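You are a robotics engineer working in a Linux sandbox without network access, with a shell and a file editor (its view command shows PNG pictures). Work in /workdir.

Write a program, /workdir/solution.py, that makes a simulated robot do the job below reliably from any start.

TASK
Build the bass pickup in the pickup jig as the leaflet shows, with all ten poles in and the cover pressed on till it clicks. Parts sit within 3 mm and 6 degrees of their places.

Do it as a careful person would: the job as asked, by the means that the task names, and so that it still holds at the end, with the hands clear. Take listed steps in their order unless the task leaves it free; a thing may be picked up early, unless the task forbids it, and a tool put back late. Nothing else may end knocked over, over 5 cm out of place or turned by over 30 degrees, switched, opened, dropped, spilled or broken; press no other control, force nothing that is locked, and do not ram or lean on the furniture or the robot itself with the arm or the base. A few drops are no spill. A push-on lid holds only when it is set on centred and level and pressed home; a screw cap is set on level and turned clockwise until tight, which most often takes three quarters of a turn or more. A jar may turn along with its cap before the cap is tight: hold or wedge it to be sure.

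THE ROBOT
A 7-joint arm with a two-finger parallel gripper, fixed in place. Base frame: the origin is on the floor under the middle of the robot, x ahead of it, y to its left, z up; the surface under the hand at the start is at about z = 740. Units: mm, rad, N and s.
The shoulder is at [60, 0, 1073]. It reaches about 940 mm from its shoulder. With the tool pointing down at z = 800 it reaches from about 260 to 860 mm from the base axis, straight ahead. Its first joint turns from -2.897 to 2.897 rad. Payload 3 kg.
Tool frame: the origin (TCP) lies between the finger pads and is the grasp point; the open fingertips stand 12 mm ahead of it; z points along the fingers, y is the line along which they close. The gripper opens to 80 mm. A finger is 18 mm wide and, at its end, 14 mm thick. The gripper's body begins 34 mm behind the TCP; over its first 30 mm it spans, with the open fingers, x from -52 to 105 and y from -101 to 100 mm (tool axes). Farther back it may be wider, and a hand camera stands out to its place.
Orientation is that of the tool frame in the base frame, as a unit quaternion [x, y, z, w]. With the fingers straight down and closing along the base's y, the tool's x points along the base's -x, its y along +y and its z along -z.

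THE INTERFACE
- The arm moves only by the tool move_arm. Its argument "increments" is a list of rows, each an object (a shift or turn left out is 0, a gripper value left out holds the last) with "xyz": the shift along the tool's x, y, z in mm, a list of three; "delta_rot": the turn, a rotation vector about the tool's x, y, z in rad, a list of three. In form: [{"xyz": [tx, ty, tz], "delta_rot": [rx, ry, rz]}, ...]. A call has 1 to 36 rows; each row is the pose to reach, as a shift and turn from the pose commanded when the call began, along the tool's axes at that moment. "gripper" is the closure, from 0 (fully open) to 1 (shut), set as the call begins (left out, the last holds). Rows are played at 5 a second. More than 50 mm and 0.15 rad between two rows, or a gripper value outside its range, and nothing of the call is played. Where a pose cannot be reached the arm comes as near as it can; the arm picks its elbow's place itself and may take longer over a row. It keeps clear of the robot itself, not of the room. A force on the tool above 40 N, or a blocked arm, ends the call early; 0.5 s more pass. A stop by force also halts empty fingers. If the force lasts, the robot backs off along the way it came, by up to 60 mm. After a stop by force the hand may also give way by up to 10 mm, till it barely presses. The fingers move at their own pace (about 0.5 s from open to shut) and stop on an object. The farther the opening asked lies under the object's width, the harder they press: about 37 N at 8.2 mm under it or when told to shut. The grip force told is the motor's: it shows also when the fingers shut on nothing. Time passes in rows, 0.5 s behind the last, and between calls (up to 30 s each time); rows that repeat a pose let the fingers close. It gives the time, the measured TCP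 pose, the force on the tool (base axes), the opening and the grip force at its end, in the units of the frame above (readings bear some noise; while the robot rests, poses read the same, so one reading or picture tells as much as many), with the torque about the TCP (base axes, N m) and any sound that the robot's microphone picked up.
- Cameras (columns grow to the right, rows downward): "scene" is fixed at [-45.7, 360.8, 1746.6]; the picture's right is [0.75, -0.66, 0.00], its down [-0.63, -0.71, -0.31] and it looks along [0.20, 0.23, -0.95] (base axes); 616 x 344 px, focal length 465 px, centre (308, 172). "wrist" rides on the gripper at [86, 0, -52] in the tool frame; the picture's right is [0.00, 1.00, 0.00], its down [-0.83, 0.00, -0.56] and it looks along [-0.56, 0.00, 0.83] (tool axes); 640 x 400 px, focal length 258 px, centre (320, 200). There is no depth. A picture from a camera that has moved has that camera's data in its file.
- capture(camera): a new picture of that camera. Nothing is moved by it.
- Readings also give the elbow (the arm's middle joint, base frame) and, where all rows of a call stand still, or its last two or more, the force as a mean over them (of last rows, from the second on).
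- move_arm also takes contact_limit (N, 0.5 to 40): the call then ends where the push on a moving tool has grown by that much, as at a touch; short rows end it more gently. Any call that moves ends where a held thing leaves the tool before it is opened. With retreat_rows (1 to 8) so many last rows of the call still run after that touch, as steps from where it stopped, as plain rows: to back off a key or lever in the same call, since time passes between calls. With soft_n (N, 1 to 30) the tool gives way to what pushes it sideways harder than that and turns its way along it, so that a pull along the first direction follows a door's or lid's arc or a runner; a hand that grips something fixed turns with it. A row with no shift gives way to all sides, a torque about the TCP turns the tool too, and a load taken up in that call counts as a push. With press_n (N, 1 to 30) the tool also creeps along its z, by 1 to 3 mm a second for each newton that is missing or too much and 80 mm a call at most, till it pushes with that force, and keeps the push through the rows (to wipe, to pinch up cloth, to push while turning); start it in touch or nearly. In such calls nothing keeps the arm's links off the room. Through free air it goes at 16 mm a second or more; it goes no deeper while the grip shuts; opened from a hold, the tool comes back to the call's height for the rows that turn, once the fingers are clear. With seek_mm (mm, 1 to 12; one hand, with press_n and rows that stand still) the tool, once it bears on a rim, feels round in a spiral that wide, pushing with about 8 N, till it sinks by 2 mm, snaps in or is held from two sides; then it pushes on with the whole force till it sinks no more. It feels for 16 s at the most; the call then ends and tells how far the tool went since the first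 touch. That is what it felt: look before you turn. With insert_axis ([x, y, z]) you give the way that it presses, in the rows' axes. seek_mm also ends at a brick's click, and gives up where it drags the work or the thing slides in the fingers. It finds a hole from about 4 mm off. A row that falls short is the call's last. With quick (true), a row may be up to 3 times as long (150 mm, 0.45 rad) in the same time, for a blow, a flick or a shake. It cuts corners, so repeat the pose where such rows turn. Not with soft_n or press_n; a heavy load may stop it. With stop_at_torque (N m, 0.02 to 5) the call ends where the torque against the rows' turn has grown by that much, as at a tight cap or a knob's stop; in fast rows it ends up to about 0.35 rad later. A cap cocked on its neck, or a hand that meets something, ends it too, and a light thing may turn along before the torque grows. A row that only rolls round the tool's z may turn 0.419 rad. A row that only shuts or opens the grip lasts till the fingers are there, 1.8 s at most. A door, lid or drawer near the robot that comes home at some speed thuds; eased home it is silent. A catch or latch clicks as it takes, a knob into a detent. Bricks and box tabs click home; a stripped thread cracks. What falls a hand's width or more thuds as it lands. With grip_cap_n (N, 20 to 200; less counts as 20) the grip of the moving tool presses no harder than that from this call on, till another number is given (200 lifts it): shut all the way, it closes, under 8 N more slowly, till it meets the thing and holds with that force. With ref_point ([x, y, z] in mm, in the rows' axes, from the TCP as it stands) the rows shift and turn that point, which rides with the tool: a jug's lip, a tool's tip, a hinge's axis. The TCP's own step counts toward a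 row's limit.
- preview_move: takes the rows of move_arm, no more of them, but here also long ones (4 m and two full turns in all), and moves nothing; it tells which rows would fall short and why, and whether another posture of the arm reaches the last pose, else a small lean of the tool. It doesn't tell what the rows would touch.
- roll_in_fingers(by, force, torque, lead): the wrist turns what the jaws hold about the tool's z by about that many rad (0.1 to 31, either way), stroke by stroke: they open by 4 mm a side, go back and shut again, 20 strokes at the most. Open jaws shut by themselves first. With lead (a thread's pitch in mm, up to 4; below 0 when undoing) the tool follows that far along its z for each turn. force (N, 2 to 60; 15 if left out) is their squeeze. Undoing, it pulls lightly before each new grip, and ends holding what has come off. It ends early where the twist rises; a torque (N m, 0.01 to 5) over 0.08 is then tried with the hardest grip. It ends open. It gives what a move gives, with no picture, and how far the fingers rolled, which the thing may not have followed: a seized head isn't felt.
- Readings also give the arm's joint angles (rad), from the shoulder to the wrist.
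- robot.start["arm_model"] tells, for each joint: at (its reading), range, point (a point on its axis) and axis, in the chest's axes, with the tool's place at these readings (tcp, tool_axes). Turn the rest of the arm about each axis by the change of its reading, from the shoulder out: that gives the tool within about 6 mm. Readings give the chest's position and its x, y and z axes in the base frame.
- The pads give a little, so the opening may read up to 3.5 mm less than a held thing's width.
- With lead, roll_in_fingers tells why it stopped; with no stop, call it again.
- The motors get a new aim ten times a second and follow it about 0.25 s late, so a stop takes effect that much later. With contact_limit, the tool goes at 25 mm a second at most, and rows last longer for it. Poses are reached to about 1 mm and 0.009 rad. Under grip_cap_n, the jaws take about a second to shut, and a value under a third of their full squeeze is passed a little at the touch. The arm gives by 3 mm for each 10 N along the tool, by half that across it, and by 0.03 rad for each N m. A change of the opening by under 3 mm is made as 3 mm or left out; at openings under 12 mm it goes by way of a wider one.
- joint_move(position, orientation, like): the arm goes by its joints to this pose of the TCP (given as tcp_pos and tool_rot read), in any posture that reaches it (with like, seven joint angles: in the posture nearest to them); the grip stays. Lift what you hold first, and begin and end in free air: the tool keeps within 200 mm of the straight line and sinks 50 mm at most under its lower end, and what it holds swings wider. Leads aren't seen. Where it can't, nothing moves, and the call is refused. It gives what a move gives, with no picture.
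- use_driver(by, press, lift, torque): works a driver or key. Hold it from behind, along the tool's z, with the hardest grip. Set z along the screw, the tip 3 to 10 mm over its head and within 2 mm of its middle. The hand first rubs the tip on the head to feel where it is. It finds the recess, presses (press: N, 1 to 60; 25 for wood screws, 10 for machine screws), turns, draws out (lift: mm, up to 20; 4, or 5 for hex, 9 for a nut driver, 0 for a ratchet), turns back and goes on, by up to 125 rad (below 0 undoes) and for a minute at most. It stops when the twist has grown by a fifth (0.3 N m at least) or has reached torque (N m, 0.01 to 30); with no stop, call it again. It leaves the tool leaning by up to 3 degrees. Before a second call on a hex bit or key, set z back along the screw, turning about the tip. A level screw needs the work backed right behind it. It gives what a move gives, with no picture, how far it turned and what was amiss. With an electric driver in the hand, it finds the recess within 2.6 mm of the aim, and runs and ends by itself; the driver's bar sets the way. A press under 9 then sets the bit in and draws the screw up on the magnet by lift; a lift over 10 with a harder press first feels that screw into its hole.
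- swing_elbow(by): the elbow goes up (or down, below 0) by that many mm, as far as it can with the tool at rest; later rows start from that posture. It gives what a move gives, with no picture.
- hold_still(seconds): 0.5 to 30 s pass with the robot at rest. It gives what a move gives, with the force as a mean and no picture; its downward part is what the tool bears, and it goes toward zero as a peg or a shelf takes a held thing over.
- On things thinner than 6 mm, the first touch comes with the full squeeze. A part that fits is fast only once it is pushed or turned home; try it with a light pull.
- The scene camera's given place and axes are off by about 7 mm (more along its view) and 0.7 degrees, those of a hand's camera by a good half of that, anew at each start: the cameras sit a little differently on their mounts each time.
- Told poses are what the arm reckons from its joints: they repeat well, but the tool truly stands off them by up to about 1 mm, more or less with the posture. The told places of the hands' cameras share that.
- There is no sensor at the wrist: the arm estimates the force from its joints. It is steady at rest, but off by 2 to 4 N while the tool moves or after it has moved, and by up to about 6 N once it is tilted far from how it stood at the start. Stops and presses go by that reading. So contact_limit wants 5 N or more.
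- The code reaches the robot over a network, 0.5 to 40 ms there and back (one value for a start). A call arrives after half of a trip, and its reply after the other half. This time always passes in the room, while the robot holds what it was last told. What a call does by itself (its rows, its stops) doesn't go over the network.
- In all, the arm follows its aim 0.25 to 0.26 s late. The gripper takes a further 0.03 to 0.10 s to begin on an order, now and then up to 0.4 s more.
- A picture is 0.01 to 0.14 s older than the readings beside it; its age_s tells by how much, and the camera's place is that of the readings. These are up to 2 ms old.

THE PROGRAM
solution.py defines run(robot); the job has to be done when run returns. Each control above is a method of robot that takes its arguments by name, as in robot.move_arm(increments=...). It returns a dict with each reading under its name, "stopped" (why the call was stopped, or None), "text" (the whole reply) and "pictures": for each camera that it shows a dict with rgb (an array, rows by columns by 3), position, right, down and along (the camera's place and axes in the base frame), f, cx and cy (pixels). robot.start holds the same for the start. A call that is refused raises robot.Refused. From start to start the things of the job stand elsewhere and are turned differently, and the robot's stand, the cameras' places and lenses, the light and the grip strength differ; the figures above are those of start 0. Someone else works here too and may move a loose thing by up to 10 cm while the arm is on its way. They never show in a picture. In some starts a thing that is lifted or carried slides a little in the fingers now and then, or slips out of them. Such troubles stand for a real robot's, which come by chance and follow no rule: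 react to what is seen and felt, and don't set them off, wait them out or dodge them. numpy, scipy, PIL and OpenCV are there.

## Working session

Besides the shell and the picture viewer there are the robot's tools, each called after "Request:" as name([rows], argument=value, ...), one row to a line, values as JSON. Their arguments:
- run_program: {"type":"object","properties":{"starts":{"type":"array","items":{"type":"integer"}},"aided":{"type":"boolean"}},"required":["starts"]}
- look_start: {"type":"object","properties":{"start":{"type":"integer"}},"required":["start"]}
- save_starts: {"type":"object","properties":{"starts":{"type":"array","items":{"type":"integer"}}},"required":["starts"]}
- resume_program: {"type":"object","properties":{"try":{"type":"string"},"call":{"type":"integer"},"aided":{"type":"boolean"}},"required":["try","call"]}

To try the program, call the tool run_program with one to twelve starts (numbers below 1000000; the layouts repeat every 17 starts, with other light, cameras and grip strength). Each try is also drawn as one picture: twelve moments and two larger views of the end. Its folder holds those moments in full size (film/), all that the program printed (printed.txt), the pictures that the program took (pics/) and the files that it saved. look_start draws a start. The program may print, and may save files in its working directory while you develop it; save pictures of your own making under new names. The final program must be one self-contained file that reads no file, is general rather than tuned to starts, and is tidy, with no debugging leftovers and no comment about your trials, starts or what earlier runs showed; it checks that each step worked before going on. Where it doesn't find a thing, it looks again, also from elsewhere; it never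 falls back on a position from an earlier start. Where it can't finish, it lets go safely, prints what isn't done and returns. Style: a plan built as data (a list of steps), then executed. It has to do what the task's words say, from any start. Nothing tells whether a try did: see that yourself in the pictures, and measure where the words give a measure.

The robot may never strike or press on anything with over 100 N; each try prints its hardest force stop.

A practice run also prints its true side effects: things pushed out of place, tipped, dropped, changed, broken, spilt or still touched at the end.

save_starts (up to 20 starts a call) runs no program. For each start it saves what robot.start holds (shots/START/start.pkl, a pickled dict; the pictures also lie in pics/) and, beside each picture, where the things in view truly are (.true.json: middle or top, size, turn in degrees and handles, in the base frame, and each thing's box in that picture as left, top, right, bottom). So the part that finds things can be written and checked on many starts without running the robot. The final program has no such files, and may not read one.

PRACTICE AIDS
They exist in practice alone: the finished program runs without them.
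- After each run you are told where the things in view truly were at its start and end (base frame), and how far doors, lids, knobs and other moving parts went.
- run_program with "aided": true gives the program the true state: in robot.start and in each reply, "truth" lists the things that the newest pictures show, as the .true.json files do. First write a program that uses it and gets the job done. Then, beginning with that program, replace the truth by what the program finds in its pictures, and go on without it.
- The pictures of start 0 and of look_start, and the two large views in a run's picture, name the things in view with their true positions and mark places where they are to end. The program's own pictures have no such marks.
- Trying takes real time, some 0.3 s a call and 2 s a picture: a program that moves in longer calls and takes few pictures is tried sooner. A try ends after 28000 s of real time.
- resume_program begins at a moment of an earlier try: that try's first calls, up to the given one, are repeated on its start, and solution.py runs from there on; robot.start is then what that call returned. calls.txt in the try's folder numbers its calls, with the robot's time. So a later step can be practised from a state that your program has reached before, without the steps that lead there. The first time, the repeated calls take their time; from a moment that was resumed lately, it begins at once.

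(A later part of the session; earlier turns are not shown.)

```bash
cd /workdir && cat src/7_job.py
```

```text
# ---------------------------------------------------------------------------- the job

# A seat is a part's place in the jig's frame.
Seat = namedtuple("Seat", "shape x y z")

PLATE_SEAT = Seat(PLATE, 0, 0, 16)
COIL_SEATS = [Seat(COIL, 0, y, 19) for y in (ROW, -ROW)]
POLE_SEATS = [Seat(POLE, x, y, 29) for y in (ROW, -ROW) for x in HOLES]
COVER_SEAT = Seat(COVER, 0, 0, 19.5)
BENCH_Z, HOVER = 740, 45

# Bearings at which the jig is looked for if the scene camera doesn't show it.
SWEEP = (45, 75, 100, 75, 45, 10, -25, -55, -20, 15)
# Spots about the jig at which the wrist camera looks for parts.
NEAR_SPOTS = [(x, -135) for x in (-255, -85, 85, 255)] + [(x, 100) for x in (255, 85, -85, -255)]
FAR_SPOTS = [(-330, -20), (-260, -290), (0, -270), (260, -290), (380, -120), (380, 110), (170, 0), (0, 0), (-170, 0)]
# Offsets from a hole's seen place at which a pole is tried.
PROBES = [(0, 0), (1, 0), (-1, 0), (0, 1), (0, -1), (2, 0), (-2, 0),
          (1.2, 1), (-1.2, -1), (1.2, -1), (-1.2, 1), (3, 0), (-3, 0)]


class Job:
    """The steps of the job and what they share: the arm, the bench and the thing in the hand.

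    The stack is the jig's frame, moved by the play that the parts have in it. The grip is the held
    thing's pose in the tool frame, the sight is that pose as the wrist camera last saw it.
    """

    def __init__(self, robot):
        self.robot, self.arm = robot, Arm(robot)
        self.bench = self.stack = self.held = self.grip = self.sight = None
        self.surveyed, self.setbacks = False, 0
        self.random = np.random.default_rng(1)

    # ---- getting about

    def room(self, pose, opening):
        points = [fingers_at(pose, opening), apply(pose, HAND_POINTS)]
        if self.held:
            line = np.linspace(-1, 1, 9)
            body = self.held.shape.body
            points.append(apply(pose @ self.grip, np.vstack([body * [along, 1, 1] for along in line])))
        points = np.vstack(points)
        return min(self.bench.clearance(points), points[:, 2].min() - self.bench.level)

    def travel(self, target, opening=None):
        """Goes to a pose, at the least height at which the hand and its load clear everything."""
        if self.arm.twisted and not self.held:
            self.arm.go(raised(self.arm.aim, max(self.bench.level + 170 - self.arm.aim[2, 3], 0)))
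            self.arm.untwist(hand_pose(apply(self.bench.jig.pose, [0, -20, 200]), self.bench.back))
        start, widest = self.arm.aim, max(self.arm.opening, opening or 0)
        for height in min(start[2, 3], target[2, 3]) + np.arange(0, 300, 10):
            up, over = (raised(pose, max(0, height - pose[2, 3])) for pose in (start, target))
            if all(self.room(pose, widest) > 9 for pose in path(up, over, 12, 6)):
                break
        if opening is not None and up[2, 3] > start[2, 3]:
            self.arm.go(up)
        self.arm.go(up, over, target, stride=28 if self.held else 40, opening=opening)

    def view(self, point, yaw, pitch, distance, opening=80):
        self.travel(viewpoint(point, yaw, pitch, distance), opening)
        return self.arm.look()

    def choose(self, options, further_cost, what):
        """The cheapest option that the arm reaches; after setbacks, chance brings in other ones."""
        def cost(option):
            turning = abs(lean_and_yaw(option.pose)[1] - lean_and_yaw(self.arm.aim)[1])
            return further_cost(option) + turning / 400 + self.random.uniform(0, min(self.setbacks, 3) / 2)

        for option in islice(ranked(options, cost), 12):
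            if self.arm.can_reach(raised(option.pose, HOVER), option.pose):
                return option
        raise Trouble(f"found no way to {what}")

    def free_arm(self):
        """The arm may start hooked round the camera mast of its stand."""
        if self.setbacks or not self.arm.can_reach(self.arm.pose_at(AT_EASE)):
            self.arm.come_over()

    # ---- finding things

    def find_jig(self):
        scene = Picture(self.robot.capture(camera="scene")["pictures"]["scene"])
        hints = [pose for _, pose in match(JIG, [scene], Grid(shift(300, 200, BENCH_Z), 600, 700, 3))]
        hints += [turn("z", angle) @ shift(620, 0, BENCH_Z) for angle in SWEEP]
        for point in [hint[:3, 3] for hint in hints if 350 < gap(hint, np.eye(4)) < 850]:
            view = viewpoint(point, bearing(point), -15, 400)
            if self.arm.meets_body(view):
                continue
            self.arm.go(view, opening=80)
            picture = self.arm.look()
            for _, guess in match(JIG, [picture], Grid(shift(*point), 330, 330, 2), 2):
                pose, share = measure(JIG.outlines, guess, [picture], (10, 10, 5, 1, 1, 5))
                if share > 0.6:
                    facing_away = abs(wrap(heading(pose[:, 1]) - bearing(pose[:3, 3]))) < 90
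                    self.bench = Bench(levelled(pose) @ turn("z", 0 if facing_away else 180))
                    return
        raise Trouble("the jig is nowhere to be seen")

    def calibrate_camera(self):
        if self.setbacks:
            self.find_jig()
        top, back = apply(self.bench.jig.pose, [0, 0, 16]), self.bench.back
        views = ((-75, 0), (0, -25), (0, 15), (90, -25), (90, 0), (170, 0))
        pictures = [self.view(top, back + yaw, pitch, 165 + 10 * self.setbacks) for yaw, pitch in views]
        self.arm.eye, self.stack = calibrate(pictures, self.bench.jig.pose)
        self.bench = Bench(self.stack)

    def survey(self, *earlier):
        """Looks over the bench, and farther out while anything is missing; after setbacks from other sides."""
        pictures, scatter = list(earlier), 25 * (self.setbacks > 1)
        for spots, half_sides in ((NEAR_SPOTS, (440, 320)), (FAR_SPOTS, (520, 420))):
            for spot in spots:
                u, v, yaw = self.random.uniform(-scatter, scatter, 3)
                point = apply(self.bench.jig.pose @ shift(u, v), [*spot, 0])
                view = viewpoint(point, self.bench.back + yaw, -15, 250)
                if not self.arm.meets_body(view):
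                    self.travel(view, 80)
                    pictures.append(self.arm.look())
            self.bench.survey(pictures, *half_sides)
            for pole in self.bench.maybe_poles[:8]:
                with suppress(Trouble):
                    if self.bench.lacks_pole(pole.pose):
                        self.look_closely(pole)
                        self.bench.loose.append(pole)
                        self.bench.map_clutter(pictures)
            if not any(self.bench.missing(shape) for shape in (PLATE, COIL, COVER, POLE)):
                break
        self.surveyed = True

    def seat_pose(self, seat):
        return (self.bench.jig.pose if seat is PLATE_SEAT else self.stack) @ shift(seat.x, seat.y, seat.z)

    def look_again(self, thing, picture, least_share=0.55):
        """A loose thing's pose in a near picture."""
        outlines, starts, radii = thing.shape.outlines, [thing.pose], (5, 3, 2, 2)
        if thing.shape is not POLE:
            spread, radii = (4, 4, 2, 2, 2, 4), (14, 9, 6, 4, 3, 2, 2)
        else:
            starts += [shift(*offset) @ thing.pose for offset in circle(0, 0, 0, 2.5, 6)]
            spread = (2, 2, 0, 0, 0, 0)
            if lying(thing.pose):
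                starts = [start @ turn("x", angle) for start in starts for angle in (0, -12, 12)]
                outlines, spread = outlines[1:], (0, 2, 2, 8, 0, 0)
        pose, share = max((measure(outlines, start, [picture], spread, radii=radii) for start in starts), key=by_share)
        if share < least_share:
            if thing.shape is POLE:
                self.bench.no_poles.append(thing.pose)
            raise Trouble(f"the {thing.shape.name} is not where it was")
        return levelled(pose) if tilt(pose) < 3 else pose

    def look_closely(self, pole):
        """Measures a pole from near by: a lying one from straight above, a standing one at a slant."""
        pitch = -25 if lying(pole.pose) else -5
        options = [Option(distance / 20, viewpoint(pole.pose[:3, 3], self.bench.back + yaw, pitch, distance), 80)
                   for yaw in range(-90, 181, 45) for distance in (150, 185)]
        view = self.choose(options, lambda option: 0 if self.room(option.pose, 80) > 15 else np.inf, "look at the pole")
        self.travel(view.pose, 80)
        pole.pose = self.look_again(pole, self.arm.look(), 0.67)

    def sight_in_hand(self, picture, guess):
        """The held part's pose in the tool frame as a picture shows it; the guess if it shows too little."""
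        shape, tries = self.held.shape, [(picture.tool @ guess, 0.55)]
        if shape is POLE:
            starts, spread, radii = [shift(z=-slide) for slide in (0, 2, 4, 6)], (0.3, 0.3, 2, 1, 1, 0), (4, 3, 2, 2)
        else:
            starts = [shift(z=-slide) @ turn("y", pivot) for slide in (0, 3) for pivot in (0, -7, 7)]
            spread, radii = (3, 0.7, 3, 3, 5, 1), (16, 10, 6, 4, 3, 3)
        for start in starts:
            tries.append(measure(shape.outlines, picture.tool @ guess @ start, [picture], spread, radii=radii))
            if tries[1][1] > 0.7:
                break
        return inv(picture.tool) @ max(tries, key=by_share)[0]

    def follow_slide(self, picture):
        """Corrects the grip by as much as the held part has moved in the picture since it was taken."""
        sight, body = self.sight_in_hand(picture, self.sight), self.held.shape.body
        before, now = (picture.project(apply(picture.tool @ pose, body)) for pose in (self.sight, sight))
        if np.linalg.norm(now - before, axis=1).max() > 3:
            self.grip, self.sight = sight @ inv(self.sight) @ self.grip, sight

    def look_at_holes(self, pictures, rows):
        """Measures the coils in these rows; the stack has a little play in the jig."""
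        outlines = [line._replace(points=line.points + [0, y, 19]) for y in rows
                    for x, line in zip_longest(HOLES, COIL.outlines) if Seat(POLE, x, y, 29) not in self.bench.built]
        hidden = [apply(thing.pose, prism(circle(0, 0, 10, POLE_RADIUS), 5))
                  for thing in self.bench.built.values() if thing.shape is POLE]
        if self.held:
            hidden.append(apply(pictures[0].tool @ self.grip, self.held.shape.body))
        pose, share = measure(outlines, self.bench.jig.pose, pictures, (1.5, 1.5, 0, 0, 0, 1), hidden)
        if share < 0.45:
            raise Trouble("can't make out the coil's holes")
        self.restack(pose)

    def restack(self, stack):
        for thing in self.bench.built.values():
            thing.pose = stack @ inv(self.stack) @ thing.pose
        self.stack = stack

    def hole_is_empty(self, seat, picture):
        """An empty hole is far darker than the coil around it."""
        rings = apply(self.seat_pose(seat), [circle(0, 0, 4.8, radius) for radius in (2.2, 8)])
        hole, around = np.median(picture.sample(picture.rgb, picture.project(rings)).mean(axis=2), axis=1)
        return hole < 0.3 * around

    def pole_excess(self, seat, picture):
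        """By how much the pole in a seat sticks out too far; None if no pole stands there."""
        pose = self.seat_pose(seat)
        shares = {excess: measure(stub(excess), pose, [picture], (1, 1, 0, 0, 0, 0), radii=(4, 3, 2, 2))[1]
                  for excess in range(0, 16, 3)}
        excess = max(shares, key=shares.get)
        return excess if shares[excess] > 0.7 and not self.hole_is_empty(seat, picture) else None

    def look_at_stack(self):
        """Pictures of the jig from straight above and from the front; after setbacks from other sides."""
        middle = apply(self.bench.jig.pose, [0, 0, 30])
        yaw = self.bench.back + self.random.uniform(-25, 25) * (self.setbacks > 1)
        return [self.view(middle, yaw, pitch, distance) for pitch, distance in ((-25, 150), (5, 135))]

    def confirm_part(self, seat, pictures):
        """Takes a part as built if the pictures show it in its seat.

        From above, glare hides the colours; from the front, the cover's sides mirror the jig.
        """
        wanted = self.bench.jig.pose @ shift(seat.x, seat.y, seat.z)
        coloured = self.bench.has_colour(seat.shape, wanted, pictures[1:])
        pictures = pictures[:1] if seat is COVER_SEAT else pictures
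        pose, share = measure(seat.shape.outlines, wanted, pictures, (2, 2, 3, 2, 2, 2))
        self.bench.built.pop(seat, None)
        if share < 0.6 or displacement(seat.shape, wanted, pose) > 3.5 or not coloured:
            return False
        pose, _ = measure(seat.shape.outlines, wanted, pictures, (2, 2, 0, 0, 0, 2))
        self.restack(pose @ shift(-seat.x, -seat.y, -seat.z))
        self.bench.built[seat] = Thing(seat.shape, pose)
        return True

    def count_poles(self, pictures):
        self.look_at_holes(pictures, (ROW, -ROW))
        for seat in POLE_SEATS:
            self.bench.built.pop(seat, None)
            if (excess := self.pole_excess(seat, pictures[1])) is not None:
                self.bench.built[seat] = Thing(POLE, raised(self.seat_pose(seat), excess))

    def is_proud(self, seat):
        return self.bench.built[seat].pose[2, 3] > self.seat_pose(seat)[2, 3] + 1

    # ---- taking and putting down

    def grasps(self, thing, depth):
        if thing.shape is not POLE:
            return part_grasps(thing, SHALLOW if thing.shape is FALLEN_COIL else depth, self.bench.level)
        return chain(swinging_grasps(thing), freeing_grasps(thing)) if lying(thing.pose) else standing_grasps(thing)

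    def depth(self, seat):
        """How far the fingers reach down a part; beside a coil that is in, there is no room for them."""
        if seat.shape is COIL and any(other in self.bench.built for other in COIL_SEATS):
            return SHALLOW
        return {PLATE: 4.8, POLE: 7.5}.get(seat.shape, 10)

    def easiest(self, seat):
        """The loose part for a seat that is in the way there, or else the easiest to take."""
        def cost(thing):
            grasps = ranked(self.grasps(thing, self.depth(seat)), lambda option: tightness(self.bench, option, [thing]))
            return next((grasp.cost for grasp in grasps), np.inf)

        things, costs = sorted(self.bench.parts(seat.shape), key=lambda thing: gap(thing.pose, self.stack)), []
        if not things:
            raise Trouble(f"no loose {seat.shape.name} is to be seen")
        for thing in things:
            costs.append(cost(thing))
            if costs[-1] < 1 or gap(thing.pose, self.stack) < 55:
                break
        return things[int(np.argmin(costs))]

    def pick(self, thing, depth):
        """Takes a thing up after a last look: at a lying pole from straight above, else from over the grasp."""
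        rolling = thing.shape is POLE and lying(thing.pose)
        if rolling:
            self.look_closely(thing)
        for _ in range(3):
            grasp = self.choose(self.grasps(thing, depth), lambda option: tightness(self.bench, option, [thing]),
                                f"take the {thing.shape.name}")
            self.travel(raised(grasp.pose, HOVER), grasp.opening)
            before = thing.pose
            if not rolling:
                thing.pose = self.look_again(thing, self.arm.look())
            if displacement(thing.shape, before, thing.pose) < 5:
                break
        target = above(thing.pose @ inv(before) @ grasp.pose, grasp.width, self.bench.level + 0.8)
        target = above(target, grasp.opening, self.bench.level)
        if self.arm.lower(target, 12) > 1.5 + min(self.setbacks, 3) / 2:
            raise Trouble(f"something is in the fingers' way at the {thing.shape.name}")
        self.arm.grip(grasp.width)
        self.bench.loose.remove(thing)
        self.held, self.grip = thing, inv(target) @ thing.pose
        self.grip[::2, 3] = (inv(self.arm.tool) @ thing.pose)[::2, 3]
        if not grasp.makeshift:
            self.sight = self.sight_in_hand(self.arm.look(), self.grip)
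        self.arm.go(raised(self.arm.aim, 25), stride=10)
        return grasp

    def fetch(self, seat):
        """Ends with a part for the seat in the hand, held such that it can be fitted."""
        thing = self.easiest(seat)
        for _ in range(5):
            grasp = self.pick(thing, self.depth(seat))
            if grasp.swing:
                self.stand_up(grasp.swing)
            elif grasp.makeshift:
                self.set_aside()
            elif thing.shape is FALLEN_COIL:
                self.roll_over()
            else:
                return
        raise Trouble(f"can't get a good hold of the {thing.shape.name}")

    def put_down(self, option, pose):
        """Lowers the held thing till it rests, and lets go."""
        self.travel(raised(option.pose, 25))
        self.arm.lower(raised(option.pose, -1.5), 8)
        self.arm.release(option.opening)
        self.held.pose = pose
        self.bench.loose.append(self.held)
        self.held, back = None, self.arm.aim @ shift(z=-10)
        self.arm.go(back, raised(back, 25), stride=10)

    def set_aside(self):
        """Puts the held thing on a free, handy piece of the bench."""
        shape, opening, now = self.held.shape, self.arm.opening + 12, self.arm.aim @ self.grip
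        resting = shift(*now[:3, 3]) if shape is POLE else levelled(now)
        if shape is POLE and lying(now):
            resting = resting @ turn("z", heading(now[:, 2])) @ turn("y", 90)
        height = resting[2, 3] - apply(resting, shape.body)[:, 2].min()
        axis, options = heading(resting[:, 2 if lying(resting) else 0]), []
        for u, v, flip in product(range(-260, 261, 20), range(-220, 121, 20), (-90, 90)):
            spot = apply(self.bench.jig.pose, [u, v, height])
            move = shift(*spot) @ turn("z", bearing(spot) + flip - axis) @ shift(*-now[:3, 3])
            cost = gap(move @ now, now) / 150 + abs(gap(move @ now, shift(*SHOULDER)) - 560) / 150
            options.append(Option(cost, above(move @ self.arm.aim, opening, self.bench.level + 0.8), opening))

        def crowding(option):
            around = apply(shift(*(option.pose @ self.grip)[:2, 3], self.bench.level + 5),
                           np.vstack([circle(0, 0, 0, radius, 24) for radius in (0, 20, 40, 55, 70)]))
            return tightness(self.bench, option) + 100 / max(self.bench.clearance(around), 1e-3) - 100 / 30

        option = self.choose(options, crowding, f"put the {shape.name} down")
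        move = option.pose @ inv(self.arm.aim)
        pose = move @ resting
        pose[2, 3] = self.bench.level + height
        self.put_down(option, pose)

    def stand_up(self, swing):
        """Swings the held pole upright and stands it near an edge of the jig or the block.

        There the slanted hand has room below it. What lean is left, the pole loses by itself.
        """
        foot = self.arm.aim[:3, :3] @ [np.sign(swing), 0, 0]
        grip = self.grip @ turn("x", 180 * ((self.arm.aim @ self.grip)[:3, 2] @ foot > 0))
        grip = grip @ turn("z", heading(grip[1, :2]) - 90)
        spots = [apply(self.bench.jig.pose, [x, y, 16]) for x, y in product((-76, 76), (-18, 0, 18))]
        spots += [apply(self.bench.jig.pose, [x, -42, 16]) for x in (-15, 15)]
        spots += [apply(block.pose, [x, y, 18]) for block in self.bench.parts(BLOCK)
                  for x, y in [(-76, 0), (76, 0), *product((-48, -16, 16, 48), (-36, 36))]]
        options = []
        for spot, yaw, lean in product(spots, range(0, 360, 15), (0, 5, 10, 14)):
            from_foot = shift(z=POLE_LENGTH / 2 + lean / 12) @ inv(grip)
            leaning = [shift(*spot) @ turn("z", yaw) @ turn("y", side * lean) @ from_foot for side in (-1, 1)]
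            pose = min(leaning, key=lambda pose: pose[2, 2])
            outward = pose[:2, 2] @ (spot - SHOULDER)[:2] / np.linalg.norm((spot - SHOULDER)[:2])
            cost = (lean / 8) ** 2 + 4 * max(abs(outward + 0.1) - 0.3, 0) + gap(pose, self.arm.aim) / 400
            options.append(Option(cost, pose, 22))
        option = self.choose(options, lambda option: tightness(self.bench, option), "stand the pole up")
        bottom = apply(option.pose @ grip, [0, 0, -POLE_LENGTH / 2])
        chosen = min(spots, key=lambda spot: np.linalg.norm(spot - bottom))
        self.put_down(option, raised(shift(*chosen), POLE_LENGTH / 2))

    def roll_over(self):
        """Sets the held coil on one edge on the block, leaning so far that it tips onto its face when let go."""
        spots = [(0, x, y) for x, y in product((-30, 0, 30), (-15, 0, 15))] + [(90, 0, y) for y in (25, 40, 55)]
        edges = [block.pose @ turn("z", yaw + flip) @ shift(x, y, BLOCK.height)
                 for block in self.bench.parts(BLOCK) for yaw, x, y in spots for flip in (0, 180)]
        leaning = turn("x", -41) @ shift(0, -FALLEN_COIL.half[1])
        options = [Option(0, edge @ leaning @ turn("z", flip) @ inv(self.grip), 24)
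                   for edge, flip in product(edges, (0, 180))]
        option = self.choose(options, lambda option: tightness(self.bench, option), "roll the coil over")
        edge = edges[np.argmin([gap(edge @ leaning, option.pose @ self.grip) for edge in edges])]
        coil = self.held
        self.put_down(option, edge @ shift(0, COIL.half[1]))
        coil.shape = COIL

    # ---- fitting

    def line_up(self, seat):
        """Brings the held part over its seat and lines it up by sight.

        Gives the tool pose that would seat it, and how far above that the fingers have to stay. The
        second coil leans away from the first, which lets it down farther.
        """
        opening, hover = self.arm.opening + 7, 29 if seat.shape is POLE else 30
        lean = -7 * np.sign(seat.y) * (self.depth(seat) == SHALLOW)

        def seating(angle):
            return self.seat_pose(seat) @ turn("x", lean) @ turn("z", angle) @ inv(self.grip)

        def drop(pose):
            return next((lift for lift in np.arange(0, 25, 0.5)
                         if self.bench.clearance(fingers_at(raised(pose, lift), opening)) > 0.5), np.inf)

        def cost(option):
            lift = drop(option.pose)
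            return lift / 8 + tightness(self.bench, option._replace(pose=raised(option.pose, min(lift, 25) + 8)))

        options = [Option(0, seating(angle), opening) for angle in range(0, 360, 10 if seat.shape is POLE else 180)]
        tool = self.choose(options, cost, f"fit the {seat.shape.name}").pose
        angle = heading((inv(seating(0) @ self.grip) @ tool @ self.grip)[:, 0])
        for _ in range(4):
            self.travel(raised(tool, hover))
            picture = self.arm.look()
            self.follow_slide(picture)
            if seat.shape is POLE:
                self.look_at_holes([picture], [seat.y])
                if not self.hole_is_empty(seat, picture):
                    raise Trouble("the hole is not free")
            before, tool = tool, seating(angle)
            if displacement(seat.shape, before @ self.grip, tool @ self.grip) < 2.5:
                return tool, drop(tool)
        raise Trouble(f"the {seat.shape.name} doesn't keep still in the fingers")

    def let_go(self):
        self.arm.release(self.arm.opening + 7.5)
        self.held = None
        self.arm.go(raised(self.arm.aim, 36), stride=10)

    def fit_part(self, seat):
        if seat in self.bench.built:
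            return
        self.fetch(seat)
        self.arm.clicked = False
        for _ in range(3):
            tool, drop = self.line_up(seat)
            if drop > 8:
                raise Trouble(f"held like this, the {seat.shape.name} can't be set low enough")
            short = self.arm.lower(raised(tool, drop - 2), 20 if seat is COVER_SEAT else 10) - 2
            if 1.5 < short < (19 if seat is COVER_SEAT else 8):
                self.arm.feel_in(3)
                short = self.arm.tool[2, 3] - tool[2, 3] - drop
            if short < 2 and gap(self.arm.tool, tool) < 3.5:
                break
            self.arm.go(raised(self.arm.aim, 15), stride=10)
        else:
            raise Trouble(f"the {seat.shape.name} doesn't go into its place")
        self.let_go()
        if not self.confirm_part(seat, self.look_at_stack()):
            raise Trouble(f"the {seat.shape.name} doesn't sit right")

    def fit_pole(self, seat):
        if seat not in self.bench.built:
            self.insert_pole(seat)
        if self.is_proud(seat):
            self.press_pole(seat)

    def insert_pole(self, seat):
        """Where the pole meets the rim, it is lifted and tried a little aside: rubbing would tip it in the fingers."""
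        self.fetch(seat)
        tool, drop = self.line_up(seat)
        drop = min(drop + 1.5, 10)
        for aside in PROBES:
            target = shift(*apply(turn("z", heading(tool[:, 0])), [*aside, drop])) @ tool
            height = drop + self.arm.lower(target, 19 - drop, force=11)
            if height < 11:
                break
            if height > 18:
                raise Trouble("something lies over the hole")
            self.arm.go(raised(self.arm.aim, 4))
        else:
            raise Trouble("the pole doesn't go into its hole")
        self.let_go()
        self.bench.built[seat] = Thing(POLE, self.seat_pose(seat))
        if self.pole_excess(seat, self.arm.look()) != 0:
            self.count_poles(self.look_at_stack())
        if seat not in self.bench.built:
            raise Trouble("the pole is not in its hole")

    def press_pole(self, seat):
        pose = tips_at(apply(self.seat_pose(seat), [0, 0, POLE_LENGTH / 2]), self.bench.back, 0, 0)
        self.travel(raised(pose, 25), 0)
        self.arm.lower(raised(pose, -1), 16)
        self.arm.play([self.arm.aim] * 10, press_n=25)
        self.arm.go(raised(self.arm.aim, 36), stride=10)
        self.count_poles(self.look_at_stack())

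    def check_poles(self):
        """Makes sure that all ten poles are in and down before the cover hides the coils."""
        self.count_poles(self.look_at_stack())
        for seat in POLE_SEATS:
            self.fit_pole(seat)
        if any(seat not in self.bench.built or self.is_proud(seat) for seat in POLE_SEATS):
            raise Trouble("not all poles are down in their holes")

    def press_cover(self):
        """Presses on both long rims of the cover, a little harder each time, till it clicks."""
        top = apply(self.seat_pose(COVER_SEAT), [0, 0, COVER.height])
        options = [Option(0, tips_at(top, heading(self.stack[:, 0]) + flip, 0, 0), 38) for flip in (0, 180)]
        pose = self.choose(options, lambda option: 0, "press the cover").pose
        self.travel(raised(pose, 20), 38)
        self.arm.lower(raised(pose, -1), 8)
        while not self.arm.clicked and self.arm.aim[2, 3] > pose[2, 3] - 18:
            if self.arm.play([raised(self.arm.aim, -0.5), raised(self.arm.aim, -1.0)]):
                break
        self.arm.go(raised(pose, 30), stride=8)
        if not self.arm.clicked:
            raise Trouble("the cover didn't click")

    def clear_hand(self):
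        if not self.confirm_part(COVER_SEAT, self.look_at_stack()):
            raise Trouble("the cover doesn't sit right")
        self.arm.go(raised(self.arm.aim, 80))

    # ---- after a setback

    def free_hand(self):
        """Gets the hand up and empty, without dropping anything."""
        if not self.arm.held_width:
            self.held = None
            self.arm.release(max(self.arm.opening + 6, 16))
        if self.bench and self.arm.tool[2, 3] < self.bench.level + 90:
            self.arm.go(raised(self.arm.aim, 35), stride=10)
        if self.held:
            self.set_aside()

    def take_stock(self):
        """Sees afresh what is in the jig and what lies about."""
        built, pictures = self.bench.built, self.look_at_stack()
        if all(seat in built for seat in POLE_SEATS):
            self.confirm_part(COVER_SEAT, pictures)
        elif all(seat in built for seat in COIL_SEATS):
            self.count_poles(pictures)
        elif PLATE_SEAT in built:
            for seat in COIL_SEATS:
                self.confirm_part(seat, pictures)
        else:
            self.confirm_part(PLATE_SEAT, pictures)
        self.survey(*pictures)


Step = namedtuple("Step", "what action arguments", defaults=[()])

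PLAN = [
    Step("get the arm free", Job.free_arm),
    Step("find the jig", Job.find_jig),
    Step("calibrate the wrist camera", Job.calibrate_camera),
    Step("find the parts", Job.survey),
    Step("lay the baseplate in the jig", Job.fit_part, [PLATE_SEAT]),
    *[Step(f"set coil {number} on its pins", Job.fit_part, [seat]) for number, seat in enumerate(COIL_SEATS, 1)],
    *[Step(f"put in pole {number}", Job.fit_pole, [seat]) for number, seat in enumerate(POLE_SEATS, 1)],
    Step("check the poles", Job.check_poles),
    Step("set the cover on", Job.fit_part, [COVER_SEAT]),
    Step("press the cover till it clicks", Job.press_cover),
    Step("check the cover and clear the hand", Job.clear_hand),
]
ATTEMPTS = 8


def carry_out(job, step):
    """Tries a step, taking stock after each setback; tells whether it worked."""
    for job.setbacks in range(ATTEMPTS):
        try:
            if job.setbacks:
                job.free_hand()
                if job.surveyed:
                    job.take_stock()
            step.action(job, *step.arguments)
            return True
        except (Trouble, job.robot.Refused, np.linalg.LinAlgError, cv2.error) as trouble:
            print(f"{step.what}: {trouble}")
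    return False


def run(robot):
    job = Job(robot)
    for index, step in enumerate(PLAN):
        if not carry_out(job, step):
            with suppress(Trouble, robot.Refused):
                job.free_hand()
            print("Not done:", "; ".join(rest.what for rest in PLAN[index:]))
            return
    print("The pickup is built and its cover has clicked.")
```

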